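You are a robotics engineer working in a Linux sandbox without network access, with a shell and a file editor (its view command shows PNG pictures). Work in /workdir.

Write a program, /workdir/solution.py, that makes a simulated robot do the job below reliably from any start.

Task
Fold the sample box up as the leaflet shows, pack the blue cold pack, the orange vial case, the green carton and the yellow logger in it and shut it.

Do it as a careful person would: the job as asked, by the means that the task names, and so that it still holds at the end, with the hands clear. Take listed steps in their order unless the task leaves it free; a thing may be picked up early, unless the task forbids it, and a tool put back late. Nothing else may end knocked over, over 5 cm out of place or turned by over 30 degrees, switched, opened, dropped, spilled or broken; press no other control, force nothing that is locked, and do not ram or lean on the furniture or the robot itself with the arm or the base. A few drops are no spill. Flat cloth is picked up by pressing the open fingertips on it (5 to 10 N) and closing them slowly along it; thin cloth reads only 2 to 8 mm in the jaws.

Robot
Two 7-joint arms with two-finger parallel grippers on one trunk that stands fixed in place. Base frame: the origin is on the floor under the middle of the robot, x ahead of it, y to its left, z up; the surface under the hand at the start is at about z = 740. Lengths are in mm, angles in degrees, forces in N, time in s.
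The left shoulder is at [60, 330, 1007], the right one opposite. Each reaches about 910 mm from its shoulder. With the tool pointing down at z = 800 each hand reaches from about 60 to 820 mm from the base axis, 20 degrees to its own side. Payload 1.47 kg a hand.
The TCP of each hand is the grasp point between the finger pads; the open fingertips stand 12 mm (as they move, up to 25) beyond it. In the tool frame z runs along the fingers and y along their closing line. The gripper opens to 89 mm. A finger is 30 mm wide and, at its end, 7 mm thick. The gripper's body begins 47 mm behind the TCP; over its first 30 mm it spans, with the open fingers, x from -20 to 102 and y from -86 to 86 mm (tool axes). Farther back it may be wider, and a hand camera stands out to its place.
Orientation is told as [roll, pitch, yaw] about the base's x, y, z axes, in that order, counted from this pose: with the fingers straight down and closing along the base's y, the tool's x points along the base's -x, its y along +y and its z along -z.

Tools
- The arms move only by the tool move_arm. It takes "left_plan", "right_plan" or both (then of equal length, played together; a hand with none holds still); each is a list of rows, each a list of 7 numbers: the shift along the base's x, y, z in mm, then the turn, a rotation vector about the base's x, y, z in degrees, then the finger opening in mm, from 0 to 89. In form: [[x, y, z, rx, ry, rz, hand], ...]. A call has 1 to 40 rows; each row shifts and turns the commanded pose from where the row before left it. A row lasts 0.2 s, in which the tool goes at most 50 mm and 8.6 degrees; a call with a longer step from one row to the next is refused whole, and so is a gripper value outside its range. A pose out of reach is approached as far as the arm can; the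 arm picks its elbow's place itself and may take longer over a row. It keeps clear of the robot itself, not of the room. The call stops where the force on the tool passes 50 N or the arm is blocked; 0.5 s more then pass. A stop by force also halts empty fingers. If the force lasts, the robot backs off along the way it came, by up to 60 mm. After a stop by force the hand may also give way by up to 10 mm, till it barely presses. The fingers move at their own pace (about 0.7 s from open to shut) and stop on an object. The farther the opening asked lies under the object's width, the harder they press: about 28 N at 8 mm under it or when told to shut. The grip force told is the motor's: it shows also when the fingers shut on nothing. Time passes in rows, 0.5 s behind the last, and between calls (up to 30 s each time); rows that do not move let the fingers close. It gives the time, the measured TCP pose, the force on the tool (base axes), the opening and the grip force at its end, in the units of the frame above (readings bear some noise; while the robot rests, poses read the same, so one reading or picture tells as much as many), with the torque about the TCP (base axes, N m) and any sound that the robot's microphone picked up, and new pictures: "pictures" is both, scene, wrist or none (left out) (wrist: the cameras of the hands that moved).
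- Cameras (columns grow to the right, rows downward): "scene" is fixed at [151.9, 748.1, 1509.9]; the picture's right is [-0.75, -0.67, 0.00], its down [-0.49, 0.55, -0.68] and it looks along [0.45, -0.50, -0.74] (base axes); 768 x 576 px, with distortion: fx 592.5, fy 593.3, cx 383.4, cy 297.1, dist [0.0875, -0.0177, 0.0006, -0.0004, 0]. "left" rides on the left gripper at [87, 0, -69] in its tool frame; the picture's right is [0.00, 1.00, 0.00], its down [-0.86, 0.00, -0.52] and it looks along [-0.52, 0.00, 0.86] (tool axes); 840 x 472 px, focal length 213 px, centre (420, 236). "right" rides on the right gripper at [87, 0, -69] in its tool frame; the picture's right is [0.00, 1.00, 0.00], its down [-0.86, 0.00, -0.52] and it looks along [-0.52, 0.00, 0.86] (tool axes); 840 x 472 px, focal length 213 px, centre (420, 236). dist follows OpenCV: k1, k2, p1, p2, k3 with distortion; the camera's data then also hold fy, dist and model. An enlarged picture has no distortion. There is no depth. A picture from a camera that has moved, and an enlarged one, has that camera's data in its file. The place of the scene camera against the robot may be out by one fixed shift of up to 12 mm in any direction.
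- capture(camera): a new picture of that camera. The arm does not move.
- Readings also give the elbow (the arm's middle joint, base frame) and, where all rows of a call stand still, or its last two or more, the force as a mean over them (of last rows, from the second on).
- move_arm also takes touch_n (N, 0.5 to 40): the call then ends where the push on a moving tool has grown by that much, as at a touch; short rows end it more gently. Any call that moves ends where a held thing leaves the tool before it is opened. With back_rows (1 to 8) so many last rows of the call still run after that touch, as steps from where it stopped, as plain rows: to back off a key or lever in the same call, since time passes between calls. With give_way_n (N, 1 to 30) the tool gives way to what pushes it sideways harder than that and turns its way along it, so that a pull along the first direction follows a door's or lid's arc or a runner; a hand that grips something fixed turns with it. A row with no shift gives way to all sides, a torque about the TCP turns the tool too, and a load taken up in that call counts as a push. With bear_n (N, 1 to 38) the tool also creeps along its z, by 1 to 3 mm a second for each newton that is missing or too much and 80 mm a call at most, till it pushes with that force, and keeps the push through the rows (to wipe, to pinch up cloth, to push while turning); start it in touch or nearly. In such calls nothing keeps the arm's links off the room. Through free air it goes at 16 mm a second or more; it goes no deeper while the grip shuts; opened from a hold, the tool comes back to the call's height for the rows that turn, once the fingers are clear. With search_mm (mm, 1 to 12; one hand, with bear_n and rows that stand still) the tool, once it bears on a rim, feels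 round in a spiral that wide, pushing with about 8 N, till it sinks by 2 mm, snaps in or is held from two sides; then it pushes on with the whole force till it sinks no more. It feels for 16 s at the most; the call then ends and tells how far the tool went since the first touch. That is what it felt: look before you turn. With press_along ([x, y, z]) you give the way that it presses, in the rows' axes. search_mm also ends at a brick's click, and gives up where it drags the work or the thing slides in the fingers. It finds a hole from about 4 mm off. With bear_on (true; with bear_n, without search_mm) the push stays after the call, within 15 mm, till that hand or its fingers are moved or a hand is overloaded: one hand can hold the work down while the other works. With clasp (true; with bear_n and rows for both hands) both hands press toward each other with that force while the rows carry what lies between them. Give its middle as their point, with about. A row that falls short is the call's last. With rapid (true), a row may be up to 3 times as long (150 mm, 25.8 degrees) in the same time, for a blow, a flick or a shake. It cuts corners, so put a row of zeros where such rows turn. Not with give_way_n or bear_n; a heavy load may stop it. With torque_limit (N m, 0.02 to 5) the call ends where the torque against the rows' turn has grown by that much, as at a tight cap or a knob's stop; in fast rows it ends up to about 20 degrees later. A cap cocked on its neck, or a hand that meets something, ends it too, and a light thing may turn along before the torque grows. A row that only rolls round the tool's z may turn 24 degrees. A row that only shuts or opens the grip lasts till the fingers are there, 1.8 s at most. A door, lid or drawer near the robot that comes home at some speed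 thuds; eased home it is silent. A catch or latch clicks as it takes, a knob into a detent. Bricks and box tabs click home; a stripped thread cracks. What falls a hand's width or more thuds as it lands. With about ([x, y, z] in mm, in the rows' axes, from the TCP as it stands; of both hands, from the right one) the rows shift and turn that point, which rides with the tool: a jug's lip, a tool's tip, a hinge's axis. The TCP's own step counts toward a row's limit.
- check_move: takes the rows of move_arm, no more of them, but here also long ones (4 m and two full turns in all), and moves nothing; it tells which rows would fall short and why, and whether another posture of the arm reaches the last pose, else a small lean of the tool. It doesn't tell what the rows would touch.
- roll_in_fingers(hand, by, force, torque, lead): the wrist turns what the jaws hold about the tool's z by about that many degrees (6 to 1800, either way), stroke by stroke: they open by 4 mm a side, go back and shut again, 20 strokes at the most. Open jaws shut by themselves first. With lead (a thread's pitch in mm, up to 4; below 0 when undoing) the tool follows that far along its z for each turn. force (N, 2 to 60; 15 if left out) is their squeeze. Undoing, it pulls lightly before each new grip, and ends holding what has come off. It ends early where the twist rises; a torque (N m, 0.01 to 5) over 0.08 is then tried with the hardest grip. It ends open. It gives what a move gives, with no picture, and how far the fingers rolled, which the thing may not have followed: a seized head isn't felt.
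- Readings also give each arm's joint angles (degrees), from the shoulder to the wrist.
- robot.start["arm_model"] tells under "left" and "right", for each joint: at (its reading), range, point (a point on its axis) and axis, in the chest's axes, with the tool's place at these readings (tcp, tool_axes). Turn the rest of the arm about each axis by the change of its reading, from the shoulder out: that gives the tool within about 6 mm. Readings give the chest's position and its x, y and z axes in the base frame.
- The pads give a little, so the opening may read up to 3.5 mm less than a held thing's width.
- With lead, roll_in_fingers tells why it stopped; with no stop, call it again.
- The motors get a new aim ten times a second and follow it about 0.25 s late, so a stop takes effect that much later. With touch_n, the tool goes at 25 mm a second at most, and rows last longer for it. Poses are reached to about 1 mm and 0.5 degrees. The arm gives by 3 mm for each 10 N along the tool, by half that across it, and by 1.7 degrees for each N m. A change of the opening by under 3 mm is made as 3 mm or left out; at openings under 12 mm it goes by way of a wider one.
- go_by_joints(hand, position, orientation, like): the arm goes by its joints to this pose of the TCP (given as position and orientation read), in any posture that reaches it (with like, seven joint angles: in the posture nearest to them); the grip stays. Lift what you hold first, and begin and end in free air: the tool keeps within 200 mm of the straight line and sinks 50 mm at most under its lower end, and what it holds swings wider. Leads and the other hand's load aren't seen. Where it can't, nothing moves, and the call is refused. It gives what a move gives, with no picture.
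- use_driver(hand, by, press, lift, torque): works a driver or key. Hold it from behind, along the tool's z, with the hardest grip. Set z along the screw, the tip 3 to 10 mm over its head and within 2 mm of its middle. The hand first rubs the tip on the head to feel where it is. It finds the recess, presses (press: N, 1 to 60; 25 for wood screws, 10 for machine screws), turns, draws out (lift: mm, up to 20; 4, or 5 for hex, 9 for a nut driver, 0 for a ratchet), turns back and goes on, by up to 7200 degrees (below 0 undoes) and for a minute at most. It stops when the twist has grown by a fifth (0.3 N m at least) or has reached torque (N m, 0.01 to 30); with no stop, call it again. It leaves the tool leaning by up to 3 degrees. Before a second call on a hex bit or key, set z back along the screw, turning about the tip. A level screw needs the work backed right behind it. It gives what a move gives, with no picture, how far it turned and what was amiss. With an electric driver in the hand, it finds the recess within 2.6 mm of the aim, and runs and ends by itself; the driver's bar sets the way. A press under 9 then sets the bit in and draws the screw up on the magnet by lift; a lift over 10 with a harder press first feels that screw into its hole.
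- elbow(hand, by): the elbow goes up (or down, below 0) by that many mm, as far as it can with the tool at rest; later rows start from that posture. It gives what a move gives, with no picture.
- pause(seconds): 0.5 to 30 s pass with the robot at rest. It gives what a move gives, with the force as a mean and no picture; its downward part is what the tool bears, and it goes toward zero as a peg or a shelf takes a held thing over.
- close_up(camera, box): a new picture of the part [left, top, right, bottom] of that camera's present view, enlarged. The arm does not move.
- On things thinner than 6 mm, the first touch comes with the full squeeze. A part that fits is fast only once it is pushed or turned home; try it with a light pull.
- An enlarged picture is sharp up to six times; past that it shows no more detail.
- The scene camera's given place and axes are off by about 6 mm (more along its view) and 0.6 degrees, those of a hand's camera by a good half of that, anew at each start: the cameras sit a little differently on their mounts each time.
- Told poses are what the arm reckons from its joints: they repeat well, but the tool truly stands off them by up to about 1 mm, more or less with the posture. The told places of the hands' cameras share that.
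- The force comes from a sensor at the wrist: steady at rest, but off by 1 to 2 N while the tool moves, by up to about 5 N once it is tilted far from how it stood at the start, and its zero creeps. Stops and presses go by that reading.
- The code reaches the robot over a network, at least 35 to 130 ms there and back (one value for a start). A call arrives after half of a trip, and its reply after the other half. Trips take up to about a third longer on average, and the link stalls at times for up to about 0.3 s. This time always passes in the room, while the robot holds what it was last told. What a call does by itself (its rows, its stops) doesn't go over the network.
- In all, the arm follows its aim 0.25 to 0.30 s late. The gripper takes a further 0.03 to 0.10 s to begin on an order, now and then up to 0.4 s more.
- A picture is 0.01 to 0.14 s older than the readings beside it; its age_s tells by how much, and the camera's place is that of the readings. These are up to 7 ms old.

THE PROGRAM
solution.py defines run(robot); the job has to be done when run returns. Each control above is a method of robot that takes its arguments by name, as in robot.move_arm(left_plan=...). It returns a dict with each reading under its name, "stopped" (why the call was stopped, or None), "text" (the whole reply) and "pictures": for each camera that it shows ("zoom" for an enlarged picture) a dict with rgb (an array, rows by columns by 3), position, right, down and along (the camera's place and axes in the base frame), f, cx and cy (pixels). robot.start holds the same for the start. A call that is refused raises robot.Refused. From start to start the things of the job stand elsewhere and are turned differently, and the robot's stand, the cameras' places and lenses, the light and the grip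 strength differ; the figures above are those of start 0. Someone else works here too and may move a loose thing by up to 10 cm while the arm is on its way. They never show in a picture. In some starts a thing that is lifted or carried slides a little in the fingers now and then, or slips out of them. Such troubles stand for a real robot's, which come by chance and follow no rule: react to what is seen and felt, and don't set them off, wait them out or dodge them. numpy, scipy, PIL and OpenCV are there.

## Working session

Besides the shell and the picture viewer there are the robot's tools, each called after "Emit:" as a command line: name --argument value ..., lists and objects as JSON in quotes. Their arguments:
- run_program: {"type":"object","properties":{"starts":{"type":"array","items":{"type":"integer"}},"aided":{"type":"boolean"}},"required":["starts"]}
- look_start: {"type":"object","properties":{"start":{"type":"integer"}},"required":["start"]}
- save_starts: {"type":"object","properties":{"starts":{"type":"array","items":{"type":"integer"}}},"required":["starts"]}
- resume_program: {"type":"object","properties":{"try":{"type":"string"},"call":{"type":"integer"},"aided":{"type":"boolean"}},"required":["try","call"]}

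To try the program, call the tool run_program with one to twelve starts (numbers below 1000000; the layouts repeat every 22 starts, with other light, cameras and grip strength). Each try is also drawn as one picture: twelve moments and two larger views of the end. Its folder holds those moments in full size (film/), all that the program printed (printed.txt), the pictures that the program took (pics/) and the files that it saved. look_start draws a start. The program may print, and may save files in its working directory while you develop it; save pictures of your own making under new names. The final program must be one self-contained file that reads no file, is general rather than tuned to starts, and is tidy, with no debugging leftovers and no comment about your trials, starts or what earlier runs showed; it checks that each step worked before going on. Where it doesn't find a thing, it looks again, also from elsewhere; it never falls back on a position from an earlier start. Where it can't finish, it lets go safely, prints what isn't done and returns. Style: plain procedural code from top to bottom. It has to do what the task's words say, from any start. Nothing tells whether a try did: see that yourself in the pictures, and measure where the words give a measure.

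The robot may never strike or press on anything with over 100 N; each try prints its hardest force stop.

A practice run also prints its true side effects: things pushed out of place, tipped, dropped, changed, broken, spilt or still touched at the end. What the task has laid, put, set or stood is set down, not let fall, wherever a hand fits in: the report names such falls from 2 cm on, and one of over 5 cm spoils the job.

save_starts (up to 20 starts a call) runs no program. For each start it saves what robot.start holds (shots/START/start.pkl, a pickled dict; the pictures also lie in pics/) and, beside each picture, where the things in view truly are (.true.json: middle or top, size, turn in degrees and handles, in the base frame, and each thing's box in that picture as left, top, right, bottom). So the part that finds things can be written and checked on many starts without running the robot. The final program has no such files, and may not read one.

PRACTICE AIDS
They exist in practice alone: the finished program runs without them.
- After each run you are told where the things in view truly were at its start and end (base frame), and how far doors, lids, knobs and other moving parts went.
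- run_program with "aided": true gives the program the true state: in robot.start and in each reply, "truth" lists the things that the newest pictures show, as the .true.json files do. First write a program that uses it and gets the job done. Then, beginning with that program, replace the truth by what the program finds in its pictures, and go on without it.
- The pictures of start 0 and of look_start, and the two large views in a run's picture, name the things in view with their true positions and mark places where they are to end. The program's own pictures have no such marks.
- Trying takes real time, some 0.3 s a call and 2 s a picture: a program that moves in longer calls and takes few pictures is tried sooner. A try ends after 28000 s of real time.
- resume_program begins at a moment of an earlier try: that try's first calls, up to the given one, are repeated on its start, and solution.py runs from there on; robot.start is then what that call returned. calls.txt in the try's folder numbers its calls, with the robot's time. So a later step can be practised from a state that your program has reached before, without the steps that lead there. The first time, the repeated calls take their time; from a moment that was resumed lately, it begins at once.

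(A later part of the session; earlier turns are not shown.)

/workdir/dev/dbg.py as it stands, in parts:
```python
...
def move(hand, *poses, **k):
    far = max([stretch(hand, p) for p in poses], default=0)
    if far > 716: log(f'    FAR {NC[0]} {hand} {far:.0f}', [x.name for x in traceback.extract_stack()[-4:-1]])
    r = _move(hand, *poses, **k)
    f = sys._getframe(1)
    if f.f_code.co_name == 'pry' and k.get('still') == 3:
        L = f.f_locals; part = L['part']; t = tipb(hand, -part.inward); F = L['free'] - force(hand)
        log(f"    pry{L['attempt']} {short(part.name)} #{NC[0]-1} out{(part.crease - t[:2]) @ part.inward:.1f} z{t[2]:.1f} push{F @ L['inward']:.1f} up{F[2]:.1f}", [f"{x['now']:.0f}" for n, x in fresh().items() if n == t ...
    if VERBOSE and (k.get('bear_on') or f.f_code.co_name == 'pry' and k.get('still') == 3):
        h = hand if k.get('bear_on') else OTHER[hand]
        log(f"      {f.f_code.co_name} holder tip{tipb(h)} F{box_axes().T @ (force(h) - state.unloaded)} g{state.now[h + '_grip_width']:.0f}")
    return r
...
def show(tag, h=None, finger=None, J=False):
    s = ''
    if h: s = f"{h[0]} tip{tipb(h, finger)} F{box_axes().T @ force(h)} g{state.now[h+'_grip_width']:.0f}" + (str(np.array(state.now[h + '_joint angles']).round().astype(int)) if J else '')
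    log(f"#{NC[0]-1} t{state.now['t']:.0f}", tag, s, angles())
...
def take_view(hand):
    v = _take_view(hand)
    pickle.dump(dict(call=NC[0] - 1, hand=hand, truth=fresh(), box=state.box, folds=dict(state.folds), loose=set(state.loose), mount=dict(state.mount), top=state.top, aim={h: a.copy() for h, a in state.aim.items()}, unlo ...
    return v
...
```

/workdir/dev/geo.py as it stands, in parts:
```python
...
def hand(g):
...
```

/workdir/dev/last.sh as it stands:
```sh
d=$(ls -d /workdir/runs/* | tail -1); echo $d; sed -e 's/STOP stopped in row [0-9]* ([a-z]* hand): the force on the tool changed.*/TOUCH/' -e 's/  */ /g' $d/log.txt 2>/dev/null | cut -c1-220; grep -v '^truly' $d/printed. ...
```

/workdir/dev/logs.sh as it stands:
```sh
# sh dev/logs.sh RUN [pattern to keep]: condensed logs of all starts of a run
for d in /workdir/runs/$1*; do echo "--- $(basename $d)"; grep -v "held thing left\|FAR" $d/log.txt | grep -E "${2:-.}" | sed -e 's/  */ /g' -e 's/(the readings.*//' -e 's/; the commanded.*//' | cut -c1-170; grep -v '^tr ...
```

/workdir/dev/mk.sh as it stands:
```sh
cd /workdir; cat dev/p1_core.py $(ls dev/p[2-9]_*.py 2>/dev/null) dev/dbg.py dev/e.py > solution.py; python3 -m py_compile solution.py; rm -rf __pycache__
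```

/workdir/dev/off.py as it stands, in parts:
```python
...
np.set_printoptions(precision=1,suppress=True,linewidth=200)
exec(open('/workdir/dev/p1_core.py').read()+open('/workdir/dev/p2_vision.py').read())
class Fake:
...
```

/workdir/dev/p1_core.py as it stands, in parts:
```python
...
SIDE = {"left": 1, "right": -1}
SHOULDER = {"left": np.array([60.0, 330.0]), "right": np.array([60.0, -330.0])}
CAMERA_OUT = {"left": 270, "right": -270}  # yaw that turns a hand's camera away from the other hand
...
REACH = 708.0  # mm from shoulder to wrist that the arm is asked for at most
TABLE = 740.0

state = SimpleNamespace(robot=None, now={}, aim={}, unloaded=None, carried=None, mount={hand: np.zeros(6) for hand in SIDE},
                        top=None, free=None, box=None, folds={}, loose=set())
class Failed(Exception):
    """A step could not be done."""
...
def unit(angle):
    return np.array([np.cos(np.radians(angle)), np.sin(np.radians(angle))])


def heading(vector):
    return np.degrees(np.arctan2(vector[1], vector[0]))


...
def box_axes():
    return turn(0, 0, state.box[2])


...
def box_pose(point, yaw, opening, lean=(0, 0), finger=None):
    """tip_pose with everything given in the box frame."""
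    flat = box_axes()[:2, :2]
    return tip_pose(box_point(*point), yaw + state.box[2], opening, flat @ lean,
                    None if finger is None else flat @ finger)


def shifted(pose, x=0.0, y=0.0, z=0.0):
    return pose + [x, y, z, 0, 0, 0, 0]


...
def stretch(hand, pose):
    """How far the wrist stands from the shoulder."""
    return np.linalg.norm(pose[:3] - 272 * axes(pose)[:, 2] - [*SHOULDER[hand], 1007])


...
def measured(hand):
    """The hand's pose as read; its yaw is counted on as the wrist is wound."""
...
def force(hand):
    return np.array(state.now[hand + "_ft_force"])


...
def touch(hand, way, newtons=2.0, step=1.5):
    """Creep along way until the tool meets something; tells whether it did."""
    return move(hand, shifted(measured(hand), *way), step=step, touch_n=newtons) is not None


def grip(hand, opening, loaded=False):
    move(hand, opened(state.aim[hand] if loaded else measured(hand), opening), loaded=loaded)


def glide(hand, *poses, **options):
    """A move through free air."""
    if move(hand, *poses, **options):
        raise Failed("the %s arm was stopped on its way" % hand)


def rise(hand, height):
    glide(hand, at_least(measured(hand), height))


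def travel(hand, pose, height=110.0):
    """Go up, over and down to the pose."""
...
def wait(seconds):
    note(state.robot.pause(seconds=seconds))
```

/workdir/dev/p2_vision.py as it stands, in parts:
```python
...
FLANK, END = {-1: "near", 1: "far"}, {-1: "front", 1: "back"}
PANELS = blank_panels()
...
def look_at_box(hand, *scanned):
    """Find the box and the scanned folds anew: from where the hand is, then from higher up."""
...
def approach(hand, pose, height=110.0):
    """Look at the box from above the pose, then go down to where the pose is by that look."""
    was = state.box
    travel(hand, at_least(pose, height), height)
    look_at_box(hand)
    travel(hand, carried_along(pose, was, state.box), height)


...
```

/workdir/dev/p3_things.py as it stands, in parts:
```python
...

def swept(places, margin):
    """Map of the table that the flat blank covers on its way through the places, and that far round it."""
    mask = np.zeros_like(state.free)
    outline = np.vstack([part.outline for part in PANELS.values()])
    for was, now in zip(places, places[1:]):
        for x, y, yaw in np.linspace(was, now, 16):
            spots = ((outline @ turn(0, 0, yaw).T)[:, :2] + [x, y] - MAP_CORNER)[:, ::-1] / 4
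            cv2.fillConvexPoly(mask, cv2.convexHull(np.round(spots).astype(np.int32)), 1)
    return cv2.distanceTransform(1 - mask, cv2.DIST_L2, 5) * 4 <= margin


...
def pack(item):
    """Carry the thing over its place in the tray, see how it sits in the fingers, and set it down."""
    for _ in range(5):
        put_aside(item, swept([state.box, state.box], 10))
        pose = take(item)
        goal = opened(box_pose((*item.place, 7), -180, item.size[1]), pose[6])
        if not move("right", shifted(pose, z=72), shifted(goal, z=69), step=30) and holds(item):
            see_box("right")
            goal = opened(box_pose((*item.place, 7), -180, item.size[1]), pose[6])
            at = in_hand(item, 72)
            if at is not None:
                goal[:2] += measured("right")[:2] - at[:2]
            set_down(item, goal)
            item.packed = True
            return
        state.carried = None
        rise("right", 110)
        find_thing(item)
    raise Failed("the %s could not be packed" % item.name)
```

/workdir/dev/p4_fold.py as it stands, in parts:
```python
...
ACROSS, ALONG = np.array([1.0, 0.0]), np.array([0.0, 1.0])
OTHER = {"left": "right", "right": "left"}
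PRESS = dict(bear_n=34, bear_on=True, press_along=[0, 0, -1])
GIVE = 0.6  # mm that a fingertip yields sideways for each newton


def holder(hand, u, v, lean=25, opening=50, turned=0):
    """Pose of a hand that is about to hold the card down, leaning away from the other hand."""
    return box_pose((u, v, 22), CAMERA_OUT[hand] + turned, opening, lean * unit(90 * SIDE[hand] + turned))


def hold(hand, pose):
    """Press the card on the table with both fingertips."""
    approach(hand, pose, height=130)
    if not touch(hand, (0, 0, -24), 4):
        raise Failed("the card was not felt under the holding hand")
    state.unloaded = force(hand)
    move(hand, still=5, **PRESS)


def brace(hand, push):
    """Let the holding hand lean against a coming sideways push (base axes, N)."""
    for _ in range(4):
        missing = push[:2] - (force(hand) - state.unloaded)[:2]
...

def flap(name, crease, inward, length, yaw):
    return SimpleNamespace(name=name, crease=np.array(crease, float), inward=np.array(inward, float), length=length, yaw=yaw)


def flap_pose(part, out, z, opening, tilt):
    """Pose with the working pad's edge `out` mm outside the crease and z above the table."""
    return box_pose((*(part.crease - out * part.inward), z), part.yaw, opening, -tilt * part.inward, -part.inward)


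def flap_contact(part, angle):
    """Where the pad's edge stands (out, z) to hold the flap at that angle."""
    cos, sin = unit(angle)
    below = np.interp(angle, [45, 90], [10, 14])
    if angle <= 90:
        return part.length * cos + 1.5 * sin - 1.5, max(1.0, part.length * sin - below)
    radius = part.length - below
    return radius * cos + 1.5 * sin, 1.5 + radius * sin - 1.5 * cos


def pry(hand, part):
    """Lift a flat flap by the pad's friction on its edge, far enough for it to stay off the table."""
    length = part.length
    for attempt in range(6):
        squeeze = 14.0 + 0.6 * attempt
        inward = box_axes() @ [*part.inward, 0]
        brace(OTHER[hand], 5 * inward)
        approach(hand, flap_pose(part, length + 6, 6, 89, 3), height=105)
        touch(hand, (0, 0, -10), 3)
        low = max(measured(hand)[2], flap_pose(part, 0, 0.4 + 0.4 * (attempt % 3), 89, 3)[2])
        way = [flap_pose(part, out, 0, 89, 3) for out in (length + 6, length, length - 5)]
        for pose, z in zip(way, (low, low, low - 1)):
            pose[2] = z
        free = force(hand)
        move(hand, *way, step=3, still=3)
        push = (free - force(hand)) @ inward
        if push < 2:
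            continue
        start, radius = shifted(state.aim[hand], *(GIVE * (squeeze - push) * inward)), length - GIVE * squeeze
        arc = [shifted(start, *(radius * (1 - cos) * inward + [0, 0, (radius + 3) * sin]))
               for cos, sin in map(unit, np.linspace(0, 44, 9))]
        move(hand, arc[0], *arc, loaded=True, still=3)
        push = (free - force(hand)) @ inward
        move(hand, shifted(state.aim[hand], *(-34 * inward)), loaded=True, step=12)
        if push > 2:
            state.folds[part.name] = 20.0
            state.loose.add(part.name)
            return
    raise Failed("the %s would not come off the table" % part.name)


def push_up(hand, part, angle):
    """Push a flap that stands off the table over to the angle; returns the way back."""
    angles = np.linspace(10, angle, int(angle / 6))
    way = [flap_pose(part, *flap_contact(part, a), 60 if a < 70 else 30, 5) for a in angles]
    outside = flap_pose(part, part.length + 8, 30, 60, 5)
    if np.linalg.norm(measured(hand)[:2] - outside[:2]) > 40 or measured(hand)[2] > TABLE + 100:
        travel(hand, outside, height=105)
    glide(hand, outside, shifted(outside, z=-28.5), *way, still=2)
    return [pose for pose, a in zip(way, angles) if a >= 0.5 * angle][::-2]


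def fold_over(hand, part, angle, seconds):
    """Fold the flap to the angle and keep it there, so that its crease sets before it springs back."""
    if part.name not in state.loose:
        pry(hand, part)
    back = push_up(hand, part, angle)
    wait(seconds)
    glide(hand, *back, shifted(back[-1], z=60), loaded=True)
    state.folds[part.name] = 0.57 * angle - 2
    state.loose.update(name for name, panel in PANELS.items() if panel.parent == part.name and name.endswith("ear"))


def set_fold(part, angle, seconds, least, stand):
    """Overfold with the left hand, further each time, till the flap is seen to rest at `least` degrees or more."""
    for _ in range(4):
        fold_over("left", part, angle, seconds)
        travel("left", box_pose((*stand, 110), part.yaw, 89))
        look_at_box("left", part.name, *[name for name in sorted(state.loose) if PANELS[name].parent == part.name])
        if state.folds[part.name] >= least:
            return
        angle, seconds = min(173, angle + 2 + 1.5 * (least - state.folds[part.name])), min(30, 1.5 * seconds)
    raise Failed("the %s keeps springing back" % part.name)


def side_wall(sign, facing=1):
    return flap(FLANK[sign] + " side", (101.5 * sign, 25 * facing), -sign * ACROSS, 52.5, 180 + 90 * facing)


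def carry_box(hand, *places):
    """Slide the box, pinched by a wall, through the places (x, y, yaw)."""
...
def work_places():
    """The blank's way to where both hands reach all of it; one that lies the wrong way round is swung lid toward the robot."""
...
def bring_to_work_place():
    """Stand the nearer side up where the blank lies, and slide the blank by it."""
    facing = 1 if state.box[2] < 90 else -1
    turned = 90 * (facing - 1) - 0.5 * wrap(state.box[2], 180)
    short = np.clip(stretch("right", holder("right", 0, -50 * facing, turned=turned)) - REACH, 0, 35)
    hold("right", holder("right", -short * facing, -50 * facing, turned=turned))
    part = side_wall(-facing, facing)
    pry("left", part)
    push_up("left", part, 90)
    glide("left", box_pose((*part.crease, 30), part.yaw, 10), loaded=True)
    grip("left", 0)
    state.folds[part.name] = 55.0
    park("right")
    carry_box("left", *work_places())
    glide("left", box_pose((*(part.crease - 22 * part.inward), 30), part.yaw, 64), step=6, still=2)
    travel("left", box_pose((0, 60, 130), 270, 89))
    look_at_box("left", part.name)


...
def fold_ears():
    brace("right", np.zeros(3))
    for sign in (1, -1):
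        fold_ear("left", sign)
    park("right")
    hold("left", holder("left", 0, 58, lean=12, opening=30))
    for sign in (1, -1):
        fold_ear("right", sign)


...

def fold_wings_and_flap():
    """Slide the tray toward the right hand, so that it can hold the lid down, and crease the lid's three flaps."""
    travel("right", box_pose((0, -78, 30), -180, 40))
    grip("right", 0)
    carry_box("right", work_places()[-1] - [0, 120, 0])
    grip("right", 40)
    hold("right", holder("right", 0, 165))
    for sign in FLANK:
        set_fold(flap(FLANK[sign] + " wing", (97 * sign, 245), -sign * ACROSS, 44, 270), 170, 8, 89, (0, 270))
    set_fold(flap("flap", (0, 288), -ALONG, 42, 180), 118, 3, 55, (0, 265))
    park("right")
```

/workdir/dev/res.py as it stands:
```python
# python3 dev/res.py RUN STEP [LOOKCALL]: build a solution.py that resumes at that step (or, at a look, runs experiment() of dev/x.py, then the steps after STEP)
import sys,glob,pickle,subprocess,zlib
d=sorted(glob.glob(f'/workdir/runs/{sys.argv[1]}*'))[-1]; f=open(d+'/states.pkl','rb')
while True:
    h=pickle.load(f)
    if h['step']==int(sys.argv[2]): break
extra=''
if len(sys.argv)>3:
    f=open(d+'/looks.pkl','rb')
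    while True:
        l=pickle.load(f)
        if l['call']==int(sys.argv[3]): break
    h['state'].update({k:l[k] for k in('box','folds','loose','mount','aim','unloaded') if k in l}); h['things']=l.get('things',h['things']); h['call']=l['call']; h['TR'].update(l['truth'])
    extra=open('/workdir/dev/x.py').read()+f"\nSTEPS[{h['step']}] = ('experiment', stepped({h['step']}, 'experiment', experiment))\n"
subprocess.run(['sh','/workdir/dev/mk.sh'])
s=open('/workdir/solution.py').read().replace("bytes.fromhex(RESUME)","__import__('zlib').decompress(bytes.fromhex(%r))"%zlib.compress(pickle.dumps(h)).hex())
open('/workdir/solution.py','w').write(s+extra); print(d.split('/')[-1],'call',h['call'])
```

```bash
cd /workdir
cat > dev/x.py <<'EOF'
def experiment():
    travel("right", box_pose((0, -78, 30), -180, 40))
    grip("right", 0)
    carry_box("right", work_places()[-1] - [0, 120, 0])
    grip("right", 40)
    approach("right", holder("right", 0, 165, opening=0), height=130)
    for op, along, n in ((0, (0, 0, -1), 34), (0, (-0.3, -0.3, -1), 31), (0, (-0.35, -0.6, -1), 28), (0, (-0.5, -0.9, -1), 24), (50, (-0.35, -0.6, -1), 28)):
        travel("right", holder("right", 0, 165, opening=op), height=0)
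        touch("right", (0, 0, -24), 4)
        state.unloaded = force("right")
        show("touched", "right")
        move("right", still=8, bear_n=n, bear_on=True, press_along=list(along))
        show(f"pressed {op} {along}", "right")
        wait(2)
        show("waited", "right")
        rise("right", 60)
    raise Failed('end')
EOF
python3 dev/res.py 047_start9 6 147
```

```text
047_start9 call 147
```

Emit:
resume_program --try "047_start9" --call 147 --aided true

```text
start 9: the program ran to its end; ended at 395 s after 37 calls; force stops 0; side effects: none; picture: runs/050_start9/film.png
truly, at the start (base frame, mm): sample box middle [533.0, 197.0, 741.0], turned 3.0 degrees; blue cold pack middle [535.0, -140.0, 750.0], turned 177.0 degrees; sample box inside top [533.0, 199.0, 743.0], turned 3.0 degrees; orange vial case middle [677.0, -252.0, 751.0], turned -3.0 degrees; green carton middle [734.0, -71.0, 751.0], turned 94.0 degrees; yellow logger middle [482.0, -61.0, 749.0], turned -122.0 degrees; sample box left side middle [405.0, 190.0, 741.0], turned to 0.0 degrees (shut 90.0, open 0.0); sample box left front ear middle [411.0, 83.0, 741.0], turned to -0.0 degrees (shut 90.0, open 0.0); sample box left back ear middle [399.0, 297.0, 741.0], turned to 0.0 degrees (shut 90.0, open 0.0); sample box front wall middle [539.0, 89.0, 741.0], turned to -0.0 degrees (shut 90.0, open 0.0); sample box wall top middle [541.0, 59.0, 741.0], turned to -0.0 degrees (shut 90.0, open 0.0); sample box back wall middle [527.0, 305.0, 741.0], turned to -0.0 degrees (shut 90.0, open 0.0); sample box inner wall middle [542.0, 30.0, 741.0], turned to -0.0 degrees (shut 90.0, open 0.0); sample box left lid wing middle [404.0, 405.0, 741.0], turned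 to 0.0 degrees (shut 90.0, open 0.0); sample box right side middle [661.0, 204.0, 741.0], turned to 0.0 degrees (shut 90.0, open 0.0); sample box right front ear middle [667.0, 97.0, 741.0], turned to -0.0 degrees (shut 90.0, open 0.0)
truly, at the end (base frame, mm): sample box middle [505.0, 61.0, 742.0], turned 2.0 degrees; blue cold pack middle [535.0, -140.0, 750.0], turned 177.0 degrees; sample box inside top [505.0, 63.0, 743.0], turned 2.0 degrees; orange vial case middle [677.0, -252.0, 751.0], turned -3.0 degrees; yellow logger middle [482.0, -61.0, 749.0], turned -122.0 degrees; sample box lid middle [499.0, 272.0, 741.0], turned to 0.0 degrees (shut 90.0, open 0.0); sample box right back ear middle [575.0, 141.0, 768.0], turned to 90.9 degrees (shut 90.0, open 0.0); sample box back wall middle [502.0, 169.0, 742.0], turned to -0.0 degrees (shut 90.0, open 0.0); sample box right lid wing middle [617.0, 279.0, 742.0], turned to 0.3 degrees (shut 90.0, open 0.0); sample box lid flap middle [497.0, 371.0, 742.0], turned to 0.0 degrees (shut 90.0, open 0.0); sample box left back ear middle [431.0, 137.0, 768.0], turned to 89.7 degrees (shut 90.0, open 0.0); sample box left lid wing middle [382.0, 272.0, 742.0], turned to 0.1 degrees (shut 90.0, open 0.0); sample box right side middle [607.0, 64.0, 768.0], turned to 89.3 degrees (shut 90.0, open 0.0); sample box left side middle [404.0, 58.0, 768.0], turned to 90.5 degrees (shut 90.0, open 0.0); sample box wall top middle [507.0, -17.0, 795.0], turned to 90.2 degrees (shut 90.0, open 0.0); sample box inner wall middle [507.0, -14.0, 768.0], turned to 89.0 degrees (shut 90.0, open 0.0)
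truly, parts that move: sample box left side turns from 90 (shut) to 0 (open) degrees: 0 at the start, 0 to 90.5 on the way, 90.5 at the end; sample box left front ear turns from 90 (shut) to 0 (open) degrees: -0 at the start, -0 to -0 on the way, -0 at the end; sample box left back ear turns from 90 (shut) to 0 (open) degrees: 0 at the start, 0 to 89.9 on the way, 89.7 at the end; sample box front wall turns from 90 (shut) to 0 (open) degrees: -0 at the start, -0 to 89.5 on the way, 89.5 at the end; sample box wall top turns from 90 (shut) to 0 (open) degrees: -0 at the start, -0 to 91.2 on the way, 90.2 at the end; sample box back wall turns from 90 (shut) to 0 (open) degrees: -0 at the start, -0.1 to -0 on the way, -0 at the end; sample box inner wall turns from 90 (shut) to 0 (open) degrees: -0 at the start, -0 to 89.5 on the way, 89 at the end; sample box left lid wing turns from 90 (shut) to 0 (open) degrees: 0 at the start, 0 to 0.1 on the way, 0.1 at the end
Stopped: end. Not done: experiment; raise the back wall; pack the things; shut the lid.
```

```bash
cd /workdir && sh dev/last.sh
```

```text
/workdir/runs/050_start9
 look#153 r ok n195/204 a[0 0] err[0.3 1.1 0. ] 
#156 t342 touched r tip[ 0. 164.5 9. ] F[0.4 0.2 0.8] g0 f90 inner89 NbE90 NfE90 NS90 FbE91 FfE90 FS89 top90
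#157 t344 pressed 0 (0, 0, -1) r tip[ 4.7 170.3 8.5] F[-8.4 -8.7 33.4] g0 f90 inner89 NbE90 NfE90 NS90 FbE91 FfE90 FS89 top90
#158 t347 waited r tip[ 4.7 170.3 8.5] F[-8.4 -8.6 33.5] g0 f90 inner89 NbE90 NfE90 NS90 FbE91 FfE90 FS89 top90
#161 t351 touched r tip[ -0.5 163.8 8.9] F[-0.2 0.1 0.5] g0 f90 inner89 NbE90 NfE90 NS90 FbE91 FfE90 FS89 top90
 STOP 162 stopped in row 8 (right hand): the arm was blocked; the commanded pose is now the measured one
#162 t354 pressed 0 (-0.3, -0.3, -1) r tip[ -1.3 163. 9.7] F[-0.1 -0.4 1.9] g0 f90 inner89 NbE90 NfE90 NS90 FbE91 FfE90 FS89 top90
#163 t357 waited r tip[ -1.2 163.3 9.7] F[-0.8 -0.1 1.8] g0 f90 inner89 NbE90 NfE90 NS90 FbE91 FfE90 FS89 top90
#166 t362 touched r tip[ 0.9 165. 9.2] F[0.1 0.4 0.6] g0 f90 inner89 NbE90 NfE90 NS90 FbE91 FfE90 FS89 top90
#167 t364 pressed 0 (-0.35, -0.6, -1) r tip[ -2. 160. 8.9] F[ 3.6 8.7 24. ] g0 f90 inner89 NbE90 NfE90 NS90 FbE91 FfE90 FS89 top90
#168 t367 waited r tip[ -2.4 158.9 8.9] F[ 3.9 8.6 25.4] g0 f90 inner89 NbE90 NfE90 NS90 FbE91 FfE90 FS89 top90
#171 t372 touched r tip[ 0.4 164.6 8.9] F[-0.2 0.3 0.9] g0 f90 inner89 NbE90 NfE90 NS90 FbE91 FfE90 FS89 top90
#172 t375 pressed 0 (-0.5, -0.9, -1) r tip[ -6.3 153. 8.9] F[ 3. 7.3 19.5] g0 f90 inner89 NbE90 NfE90 NS90 FbE91 FfE90 FS89 top90
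#173 t377 waited r tip[ -7.1 151.1 8.8] F[ 4. 8.4 23.3] g0 f90 inner89 NbE90 NfE90 NS90 FbE91 FfE90 FS89 top90
#176 t383 touched r tip[ 0.9 165.4 10.2] F[-0.4 0.6 1. ] g50 f90 inner89 NbE90 NfE90 NS90 FbE91 FfE90 FS89 top90
#177 t386 pressed 50 (-0.35, -0.6, -1) r tip[ -4.5 160. 9.7] F[ 2.3 8.6 23.8] g52 f90 inner89 NbE90 NfE90 NS90 FbE91 FfE90 FS89 top90
#178 t388 waited r tip[ -4.9 159.6 9.7] F[ 2.3 9.6 25.4] g53 f90 inner89 NbE90 NfE90 NS90 FbE91 FfE90 FS89 top90
 STOP 179 stopped in row 1 (right hand): the held thing left the tool; the commanded pose is now the measured one
FAILED experiment:1210 end
Stopped: end. Not done: experiment; raise the back wall; pack the things; shut the lid.
```

```bash
cd /workdir && grep -E "==|look#14[0-9]|look#15[0-9]" runs/047_start9/log.txt | cut -c1-170; sh dev/logs.sh 049 | head -60; grep -n "def work_places" -A8 solution.py
```

```text
#16 t38 == 0 find the box and the things (24s) box[533.3 197.5   3.1]  
#26 t57 == 1 make room (13s) box[533.3 197.5   3.1]  
#48 t102 == 2 bring the box within reach (47s) box[542.1 232.9  -0.4]  NS50
#72 t171 == 3 raise the sides (70s) box[545.  235.8  -0.1]  NbE-33 NfE-33 NS92 FbE-10 FfE-10 FS86
#104 t241 == 4 fold the ears in (73s) box[543.6 229.6   0. ]  NbE90 NfE92 NS88 FbE91 FfE90 FS86
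  look#147 r ok n334/358 a[0 0] err[1.6 0.1 0.2] 
#147 t326 == 5 fold the front wall over (97s) box[548.6 229.1   0.2]  f90 inner88 NbE90 NfE90 NS90 FbE91 FfE90 FS89  top91
  look#153 r ok n193/204 a[0 0] err[ 0.4 -0.1  0. ] 
--- 049_start9
 look#153 r ok n193/203 a[0 0] err[-0.1 0.4 -0.1] 
 hold holder tip[ 3. 168. 9.5] F[-6.7 -7.9 28.2] g53
#156 t343 hold r tip[ 3. 168. 9.5] F[-6.5 -7.4 28.7] g53 f90 inner89 NbE90 NfE90 NS90 FbE91 FfE90 FS89 top90
 brace holder tip[ 1.9 168. 9.4] F[-4.5 -5.7 32.6] g54
 STOP 158 stopped in row 4 (right hand): the arm was blocked
 brace holder tip[ 0.9 167.9 10.6] F[-0.2 -0.9 1.8] g50
 move holder tip[ 2.9 172.5 9.3] F[-7.6 -7.8 30.2] g54
 brace holder tip[ 2.9 172.5 9.3] F[-7.6 -7.8 30.2] g54
 brace holder tip[ 1.9 172.8 9.3] F[-4.3 -3.2 31.5] g54
 STOP 162 stopped in row 4 (right hand): the arm was blocked
 brace holder tip[ -0.1 173.2 10.1] F[-0.7 -1.4 2.9] g50
 move holder tip[ 3. 178.2 8.6] F[-7.5 -8.3 30. ] g55
 brace holder tip[ 3. 178.2 8.6] F[-7.5 -8.3 30. ] g55
 look#166 l ok n254/261 a[0 0] err[-0.8 2.3 0. ] 
 pry0 NW #169 out43.9 z0.4 push7.9 up-6.4 ['0']
 pry holder tip[ 7. 167.1 4.1] F[ 8.3 2.2 30.9] g57
 pry0 NW #170 out35.1 z25.5 push15.3 up-4.9 ['34']
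 pry holder tip[ 7.5 166.9 3.9] F[ 8.6 2. 31. ] g57
#171 t369 pry NW l tip[-112.5 243.6 28.7] F[ 0.3 -0.2 0. ] g88 f90 inner89 NbE90 NfE90 NW12 NS90 FbE91 FfE90 FS89 top90
#172 t376 push_up NW l tip[-52.4 245.3 11.1] F[-1.6 -0.2 3.5] g30 f90 inner89 NbE90 NfE90 NW167 NS90 FbE91 FfE90 FS89 top90
 look#176 l ok n161/179 a[0 0] err[-0.6 3.3 -0.4] NW102/100
 brace holder tip[ 8.5 177.2 -17.4] F[-7.3 -6.5 30.9] g70
 brace holder tip[ 8.6 177.1 -16.8] F[-2.9 3.6 32.2] g70
 brace holder tip[ 9.2 177.2 -17.1] F[-6.3 -3.2 34.1] g72
 brace holder tip[ 9.3 177. -16.6] F[-2.4 3.4 32.3] g71
 look#182 l ok n218/233 a[234 0] err[-0.3 2.3 -0.1] NW103/100
 pry0 FW #185 out43.9 z1.9 push11.4 up1.9 ['2']
 pry holder tip[ 7. 176.1 -16.8] F[-2.9 2.9 32.7] g71
 pry0 FW #186 out32.4 z30.1 push9.5 up-0.5 ['41']
 pry holder tip[ 6.6 176. -16.8] F[-3.5 2.7 32.8] g71
#187 t406 pry FW l tip[113.1 244.7 28.4] F[ 0.2 -0.7 0. ] g88 f90 inner89 NbE90 NfE90 NW100 NS90 FbE91 FfE90 FW17 FS89 top90
#188 t414 push_up FW l tip[ 62.8 244.2 22.4] F[ 6.6 -0.2 15.9] g32 f90 inner89 NbE90 NfE90 NW100 NS90 FbE91 FfE90 FW135 FS89 top90
 look#192 l ok n145/178 a[0 0] err[0.4 3.4 0.1] FW82/80 NW102/100
#194 t437 push_up FW l tip[ 62.8 244.8 23.1] F[ 7.6 -0.3 17. ] g32 f90 inner89 NbE90 NfE90 NW100 NS90 FbE91 FfE90 FW136 FS89 top90
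 look#198 l ok n145/175 a[0 0] err[0.9 3.3 0.2] FW84/82 NW102/100
#200 t463 push_up FW l tip[ 62.3 244.4 22.3] F[ 8.2 -0.8 18.1] g32 f90 inner89 NbE90 NfE90 NW100 NS90 FbE91 FfE90 FW138 FS89 top90
 look#204 l ok n146/176 a[0 0] err[0.8 3.3 0.1] FW84/83 NW102/100
#206 t495 push_up FW l tip[ 62.5 244.9 22.3] F[ 8.2 -0.9 16.5] g32 f90 inner89 NbE90 NfE90 NW100 NS90 FbE91 FfE90 FW137 FS89 top90
 look#210 l ok n149/177 a[0 0] err[ 1.7 3.6 -0.1] FW84/83 NW102/100
FAILED set_fold:809 < fold_wings_and_flap:958 < experiment:1196 the far wing keeps springing back
Stopped: the far wing keeps springing back. Not done: experiment; raise the back wall; pack the things; shut the lid.
826:def work_places():
827-    """The blank's way to where both hands reach all of it; one that lies the wrong way round is swung lid toward the robot."""
828-    edge = state.top[:, 0].min()
829-    x = np.clip(edge + 85, 525, 550)
830-    y = np.interp(x, [525, 550], [232, 212])
831-    swing = [(max(500, edge + 60), y, yaw) for yaw in (state.box[2], 0) if state.box[2] > 60]
832-    return [np.array(place, float) for place in (*swing, (x, y, 0))]
833-
834-
```

```bash
cd /workdir && python3 - <<'EOF'
import re
p='dev/p4_fold.py'; s=open(p).read()
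a=s.index('PRESS = dict'); b=s.index('def flap(name')
s=s[:a]+'''GIVE = 0.6  # mm that a fingertip yields sideways for each newton


def holder(hand, u, v, lean=25, turned=0):
    """Pose of a shut hand that is about to hold the card down, leaning away from the other hand."""
    return box_pose((u, v, 22), CAMERA_OUT[hand] + turned, 0, lean * unit(90 * SIDE[hand] + turned))


def hold(hand, pose):
    """Press the card on the table. The push is slanted to make up for the way the arm bends under it."""
    slant = 0.3 * unit(heading(SHOULDER[hand] - pose[:2])) * (stretch(hand, pose) / REACH) ** 2
    approach(hand, pose, height=130)
    for newtons in (31, 28, 25):
        if touch(hand, (0, 0, -24), 4) and not move(hand, still=4, bear_n=newtons, bear_on=True, press_along=[*slant, -1]):
            return
        rise(hand, pose[2] - TABLE)
    raise Failed("the card could not be held down")


'''+s[b:]
a=s.index('def pry('); b=s.index('def push_up')
s=s[:a]+'''def pry(hand, part):
    """Lift a flat flap by the pad's friction on its edge, far enough for it to stay off the table."""
    length = part.length
    for attempt in range(6):
        squeeze = 14.0 + 0.6 * attempt
        approach(hand, flap_pose(part, length + 6, 6, 89, 3), height=105)
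        inward = box_axes() @ [*part.inward, 0]
        touch(hand, (0, 0, -10), 3)
        low = max(measured(hand)[2], flap_pose(part, 0, 0.4 + 0.4 * (attempt % 3), 89, 3)[2])
        way = [flap_pose(part, out, 0, 89, 3) for out in (length + 6, length, length - 5)]
        for pose, z in zip(way, (low, low, low - 1)):
            pose[2] = z
        free = force(hand)
        move(hand, *way, step=3, still=3)
        for _ in range(3):
            push = (free - force(hand)) @ inward
            if not 2 < push < squeeze - 1.5:
                break
            move(hand, shifted(state.aim[hand], *(GIVE * (squeeze - push) * inward)), loaded=True, step=3, still=3)
        if push < 2:
            continue
        radius = length - GIVE * squeeze
        arc = [shifted(state.aim[hand], *(radius * (1 - cos) * inward + [0, 0, (radius + 3) * sin]))
               for cos, sin in map(unit, np.linspace(0, 44, 9))]
        move(hand, *arc, loaded=True, still=3)
        push = (free - force(hand)) @ inward
        move(hand, shifted(state.aim[hand], *(-34 * inward)), loaded=True, step=12)
        if push > 2:
            state.folds[part.name] = 20.0
            state.loose.add(part.name)
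            return
    raise Failed("the %s would not come off the table" % part.name)


'''+s[b:]
s=s.replace('''    brace("right", np.zeros(3))
''','').replace('lean=12, opening=30','lean=12')
s=s.replace('''    hold("right", holder("right", 0, 165))
    for sign in FLANK:
        set_fold(flap(FLANK[sign] + " wing", (97 * sign, 245), -sign * ACROSS, 44, 270), 170, 8, 89, (0, 270))
''','''    hold("right", holder("right", 0, 168))
    for sign in FLANK:
        pry("left", lid_wing(sign, 215))
        set_fold(lid_wing(sign, 245), 170, 8, 89, (0, 270))
''')
s=s.replace('''def fold_wings_and_flap():''','''def lid_wing(sign, v):
    return flap(FLANK[sign] + " wing", (97 * sign, v), -sign * ACROSS, 44, 270)


def fold_wings_and_flap():''')
open(p,'w').write(s)
p='dev/p1_core.py'; s=open(p).read()
s=s.replace('unloaded=None, ','')
open(p,'w').write(s)
p='dev/dbg.py'; s=open(p).read()
s=s.replace("(force(h) - state.unloaded)","force(h)").replace(" unloaded=state.unloaded,","")
open(p,'w').write(s)
p='dev/res.py'; s=open(p).read()
s=s.replace(",'unloaded')",")")
open(p,'w').write(s)
EOF
cat > dev/x.py <<'EOF'
VERBOSE = True
def experiment():
    look_at_box("right")
    fold_wings_and_flap()
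    raise Failed('end')
EOF
python3 dev/res.py 047_start9 6 147
```

```text
047_start9 call 147
```

Emit:
resume_program --try "047_start9" --call 147 --aided true

```text
start 9: the program ran to its end; ended at 476 s after 63 calls; force stops 0; side effects: none; picture: runs/051_start9/film.png
truly, at the start (base frame, mm): sample box middle [533.0, 197.0, 741.0], turned 3.0 degrees; blue cold pack middle [535.0, -140.0, 750.0], turned 177.0 degrees; sample box inside top [533.0, 199.0, 743.0], turned 3.0 degrees; orange vial case middle [677.0, -252.0, 751.0], turned -3.0 degrees; green carton middle [734.0, -71.0, 751.0], turned 94.0 degrees; yellow logger middle [482.0, -61.0, 749.0], turned -122.0 degrees; sample box left side middle [405.0, 190.0, 741.0], turned to 0.0 degrees (shut 90.0, open 0.0); sample box left front ear middle [411.0, 83.0, 741.0], turned to -0.0 degrees (shut 90.0, open 0.0); sample box left back ear middle [399.0, 297.0, 741.0], turned to 0.0 degrees (shut 90.0, open 0.0); sample box front wall middle [539.0, 89.0, 741.0], turned to -0.0 degrees (shut 90.0, open 0.0); sample box wall top middle [541.0, 59.0, 741.0], turned to -0.0 degrees (shut 90.0, open 0.0); sample box back wall middle [527.0, 305.0, 741.0], turned to -0.0 degrees (shut 90.0, open 0.0); sample box inner wall middle [542.0, 30.0, 741.0], turned to -0.0 degrees (shut 90.0, open 0.0); sample box left lid wing middle [404.0, 405.0, 741.0], turned to 0.0 degrees (shut 90.0, open 0.0); sample box right side middle [661.0, 204.0, 741.0], turned to 0.0 degrees (shut 90.0, open 0.0); sample box right front ear middle [667.0, 97.0, 741.0], turned to -0.0 degrees (shut 90.0, open 0.0)
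truly, at the end (base frame, mm): sample box middle [521.0, 108.0, 742.0], turned 0.0 degrees; blue cold pack middle [535.0, -140.0, 750.0], turned 177.0 degrees; sample box inside top [521.0, 109.0, 743.0], turned 0.0 degrees; orange vial case middle [677.0, -252.0, 751.0], turned -3.0 degrees; green carton middle [692.0, -82.0, 751.0], turned 90.0 degrees; yellow logger middle [482.0, -61.0, 749.0], turned -122.0 degrees; sample box lid flap middle [523.0, 407.0, 760.0], turned to 58.3 degrees (shut 90.0, open 0.0); sample box right lid wing middle [617.0, 322.0, 762.0], turned to 96.1 degrees (shut 90.0, open 0.0); sample box lid middle [522.0, 319.0, 741.0], turned to 0.0 degrees (shut 90.0, open 0.0); sample box left lid wing middle [430.0, 323.0, 761.0], turned to 102.9 degrees (shut 90.0, open 0.0); sample box wall top middle [521.0, 29.0, 795.0], turned to 90.4 degrees (shut 90.0, open 0.0); sample box front wall middle [521.0, 26.0, 768.0], turned to 89.5 degrees (shut 90.0, open 0.0); sample box back wall middle [522.0, 216.0, 742.0], turned to -0.0 degrees (shut 90.0, open 0.0); sample box inner wall middle [521.0, 33.0, 768.0], turned to 88.9 degrees (shut 90.0, open 0.0); sample box right back ear middle [594.0, 185.0, 768.0], turned to 90.9 degrees (shut 90.0, open 0.0); sample box left back ear middle [450.0, 186.0, 768.0], turned to 89.8 degrees (shut 90.0, open 0.0)
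truly, parts that move: sample box left side turns from 90 (shut) to 0 (open) degrees: 0 at the start, 0 to 90.5 on the way, 90.5 at the end; sample box left front ear turns from 90 (shut) to 0 (open) degrees: -0 at the start, -0 to -0 on the way, -0 at the end; sample box left back ear turns from 90 (shut) to 0 (open) degrees: 0 at the start, 0 to 89.9 on the way, 89.8 at the end; sample box front wall turns from 90 (shut) to 0 (open) degrees: -0 at the start, -0 to 89.5 on the way, 89.5 at the end; sample box wall top turns from 90 (shut) to 0 (open) degrees: -0 at the start, -0 to 91.1 on the way, 90.4 at the end; sample box back wall turns from 90 (shut) to 0 (open) degrees: -0 at the start, -0.2 to 0.1 on the way, -0 at the end; sample box inner wall turns from 90 (shut) to 0 (open) degrees: -0 at the start, -0 to 89.4 on the way, 88.9 at the end; sample box left lid wing turns from 90 (shut) to 0 (open) degrees: 0 at the start, 0 to 171.3 on the way, 102.9 at the end
Stopped: end. Not done: experiment; raise the back wall; pack the things; shut the lid.
```

```bash
cd /workdir && sh dev/last.sh
```

```text
/workdir/runs/051_start9
 look#148 r ok n330/350 a[0 0] err[ 1.5 -0.1 0.2] 
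 look#154 r ok n195/206 a[0 0] err[-0.2 0.2 0. ] 
 hold holder tip[ 0.1 167.8 8.6] F[-3.2 -3.1 23.1] g0
#157 t344 hold r tip[ 0.1 167.8 8.6] F[-3.2 -3.1 23.1] g0 f90 inner89 NbE90 NfE90 NS90 FbE91 FfE90 FS89 top90
 look#159 l ok n266/272 a[0 0] err[-0.8 2.6 0. ] 
 pry0 NW #162 out43.5 z0.6 push7.6 up-5.0 ['0']
 pry holder tip[ 0.7 165.5 8.7] F[-5.5 -4.5 32.7] g0
 pry0 NW #163 out42.0 z0.5 push12.0 up-6.3 ['0']
 pry holder tip[ 2.1 165.4 8.6] F[-3.6 -3.8 31.8] g0
 pry0 NW #164 out41.6 z0.5 push12.8 up-7.1 ['0']
 pry holder tip[ 2.4 165.5 8.6] F[-3.1 -3.4 31.6] g0
 pry0 NW #165 out31.6 z25.4 push12.5 up-3.6 ['34']
 pry holder tip[ 4.1 165.6 8.8] F[-1.1 -2.9 31.8] g0
#166 t359 pry NW l tip[-110.4 215.6 28.7] F[ 0.3 -0.5 -0.3] g88 f90 inner89 NbE90 NfE90 NW12 NS90 FbE91 FfE90 FS89 top90
#167 t367 push_up NW l tip[-53. 244.4 9.4] F[ 0.2 -0.2 0.1] g30 f90 inner89 NbE90 NfE90 NW13 NS90 FbE91 FfE90 FS89 top90
 look#171 l ok n170/202 a[0 0] err[-0.9 2.4 0.1] NW56/13
#173 t388 push_up NW l tip[-52.1 244.5 9.6] F[-2.1 -0.1 3.7] g30 f90 inner89 NbE90 NfE90 NW171 NS90 FbE91 FfE90 FS89 top90
 look#177 l ok n166/204 a[0 0] err[-0.3 2.5 0.1] NW104/103
 look#179 l ok n248/267 a[71 0] err[0.2 2. 0.1] NW105/103
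 pry0 FW #182 out42.9 z1.6 push8.1 up1.7 ['1']
 pry holder tip[ -2.7 165.5 8.6] F[ 1.7 -1.3 30.9] g0
 pry0 FW #183 out40.5 z2.8 push11.7 up1.9 ['3']
 pry holder tip[ -4.2 165.9 8.6] F[-0.3 -2.3 31.7] g0
 pry0 FW #184 out40.1 z2.8 push12.6 up1.5 ['3']
 pry holder tip[ -4.4 165.9 8.6] F[-0.8 -2.6 32. ] g0
 pry0 FW #185 out28.2 z30.2 push8.4 up0.1 ['41']
 pry holder tip[ -5.1 166. 8.5] F[-1.2 -2.9 32.3] g0
#186 t420 pry FW l tip[109.5 215.5 28.8] F[ 0.4 -0.7 0.2] g89 f90 inner89 NbE90 NfE90 NW103 NS90 FbE91 FfE90 FW17 FS89 top90
#187 t427 push_up FW l tip[ 55.1 244.6 12.6] F[ 1.6 -1.2 5. ] g30 f90 inner89 NbE90 NfE90 NW103 NS90 FbE91 FfE90 FW159 FS89 top90
 look#191 l ok n164/192 a[0 0] err[-0.1 3.4 -0.2] FW97/96 NW105/103
 look#193 l ok n205/218 a[0 0] err[-0.2 3.7 -0.3] FW170/96 NW105/103
 pry0 flap #196 out40.9 z0.4 push4.7 up0.0 ['0']
 pry holder tip[ -0.7 164.5 8.5] F[-1.3 -2.8 32.2] g0
 pry0 flap #197 out40.8 z0.7 push12.2 up1.1 ['0']
 pry holder tip[ -0.7 164.5 8.5] F[-1.5 -3.4 32.6] g0
 pry0 flap #198 out40.7 z1.4 push14.1 up1.0 ['1']
 pry holder tip[ -0.7 164.5 8.5] F[-1.5 -3.3 32.5] g0
 pry0 flap #199 out30.4 z28.9 push11.5 up-3.9 ['39']
 pry holder tip[ -0.7 164.5 8.5] F[-1.3 -3.2 32.2] g0
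#200 t457 pry flap l tip[ -0. 298.6 27.2] F[ 0.3 -0.4 0.2] g89 f90 inner89 NbE90 NfE90 NW103 NS90 flap16 FbE91 FfE90 FW96 FS89 top90
#201 t462 push_up flap l tip[ 1.8 263. 31.3] F[1.3 3.6 2.2] g31 f90 inner89 NbE90 NfE90 NW103 NS90 flap104 FbE91 FfE90 FW96 FS89 top90
 look#205 l ok n216/221 a[0 0] err[-1. 1.4 -0.2] FW169/96 flap56/58 NW104/103
FAILED experiment:1195 end
Stopped: end. Not done: experiment; raise the back wall; pack the things; shut the lid.
```

```bash
cd /workdir && python3 - <<'EOF'
p='dev/p4_fold.py'; s=open(p).read()
s=s.replace('''        return part.length * cos + 1.5 * sin - 1.5, max(1.0, part.length * sin - below)
''','''        return part.length * cos + np.interp(angle, [45, 90], [-5, 0]), max(1.0, part.length * sin - below)
''')
s=s.replace('''        inward = box_axes() @ [*part.inward, 0]
        touch(hand''','''        inward, held_at = box_axes() @ [*part.inward, 0], measured(OTHER[hand])[:2]
        touch(hand''')
s=s.replace('''        if push > 2:
            state.folds[part.name] = 20.0
''','''        state.box = state.box + [*(measured(OTHER[hand])[:2] - held_at), 0]
        if push > 2:
            state.folds[part.name] = 15.0
''')
a=s.index('def push_up'); b=s.index('def set_fold')
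s=s[:a]+'''def push_up(hand, part, angle):
    """Push a flap over to the angle, prying it off the table first if need be; returns the way back."""
    angles = np.linspace(10, angle, int(angle / 6))
    for _ in range(3):
        if part.name not in state.loose:
            pry(hand, part)
        way = [flap_pose(part, *flap_contact(part, a), 60 if a < 70 else 30, 5) for a in angles]
        outside = flap_pose(part, part.length + 8, 30, 60, 5)
        if np.linalg.norm(measured(hand)[:2] - outside[:2]) > 55 or measured(hand)[2] > TABLE + 100:
            travel(hand, outside, height=105)
        glide(hand, outside, still=2)
        free = force(hand)
        glide(hand, shifted(outside, z=-28.5), *way, still=2)
        if np.linalg.norm(force(hand) - free) > 1.2:
            return [pose for pose, a in zip(way, angles) if a >= 0.5 * angle][::-2]
        state.loose.discard(part.name)
    raise Failed("the %s slips off the finger" % part.name)


def fold_over(hand, part, angle, seconds):
    """Fold the flap to the angle and keep it there, so that its crease sets before it springs back."""
    back = push_up(hand, part, angle)
    wait(seconds)
    glide(hand, *back, shifted(back[-1], z=60), loaded=True)
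    state.folds[part.name] = 0.57 * angle - 2
    state.loose.update(name for name, panel in PANELS.items() if panel.parent == part.name and name.endswith("ear"))


'''+s[b:]
s=s.replace('''    pry("left", part)
    push_up("left", part, 90)
''','''    push_up("left", part, 90)
''')
s=s.replace("(101.5 * sign, 25 * facing)","(101.5 * sign, 20 * facing)")
open(p,'w').write(s)
p='dev/p3_things.py'; s=open(p).read()
s=s.replace('''def swept(places, margin):
    """Map of the table that the flat blank covers on its way through the places, and that far round it."""
    mask = np.zeros_like(state.free)
    outline = np.vstack([part.outline for part in PANELS.values()])
''','''def swept(places, margin, names=tuple(PANELS)):
    """Map of the table that these panels of the flat blank cover on its way through the places, and that far round them."""
    mask = np.zeros_like(state.free)
    outline = np.vstack([PANELS[name].outline for name in names])
''')
s=s.replace("swept([state.box, state.box], 10))",'swept([state.box, state.box], 20, ("base", "flap")))')
open(p,'w').write(s)
EOF
sh dev/mk.sh; grep -n "crease" dev/p4_fold.py | head -20
```

```text
26:def flap(name, crease, inward, length, yaw):
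27:    return SimpleNamespace(name=name, crease=np.array(crease, float), inward=np.array(inward, float), length=length, yaw=yaw)
31:    """Pose with the working pad's edge `out` mm outside the crease and z above the table."""
32:    return box_pose((*(part.crease - out * part.inward), z), part.yaw, opening, -tilt * part.inward, -part.inward)
100:    """Fold the flap to the angle and keep it there, so that its crease sets before it springs back."""
158:    glide("left", box_pose((*part.crease, 30), part.yaw, 10), loaded=True)
163:    glide("left", box_pose((*(part.crease - 22 * part.inward), 30), part.yaw, 64), step=6, still=2)
176:    """Sweep an ear round its crease with the inner finger, then squeeze it toward its wall.
215:    def leading(crease, angle, radius):
217:        v, z = crease + radius * along + (1.5 + np.max(-outline @ normal)) * normal
261:    """Slide the tray toward the right hand, so that it can hold the lid down, and crease the lid's three flaps."""
```

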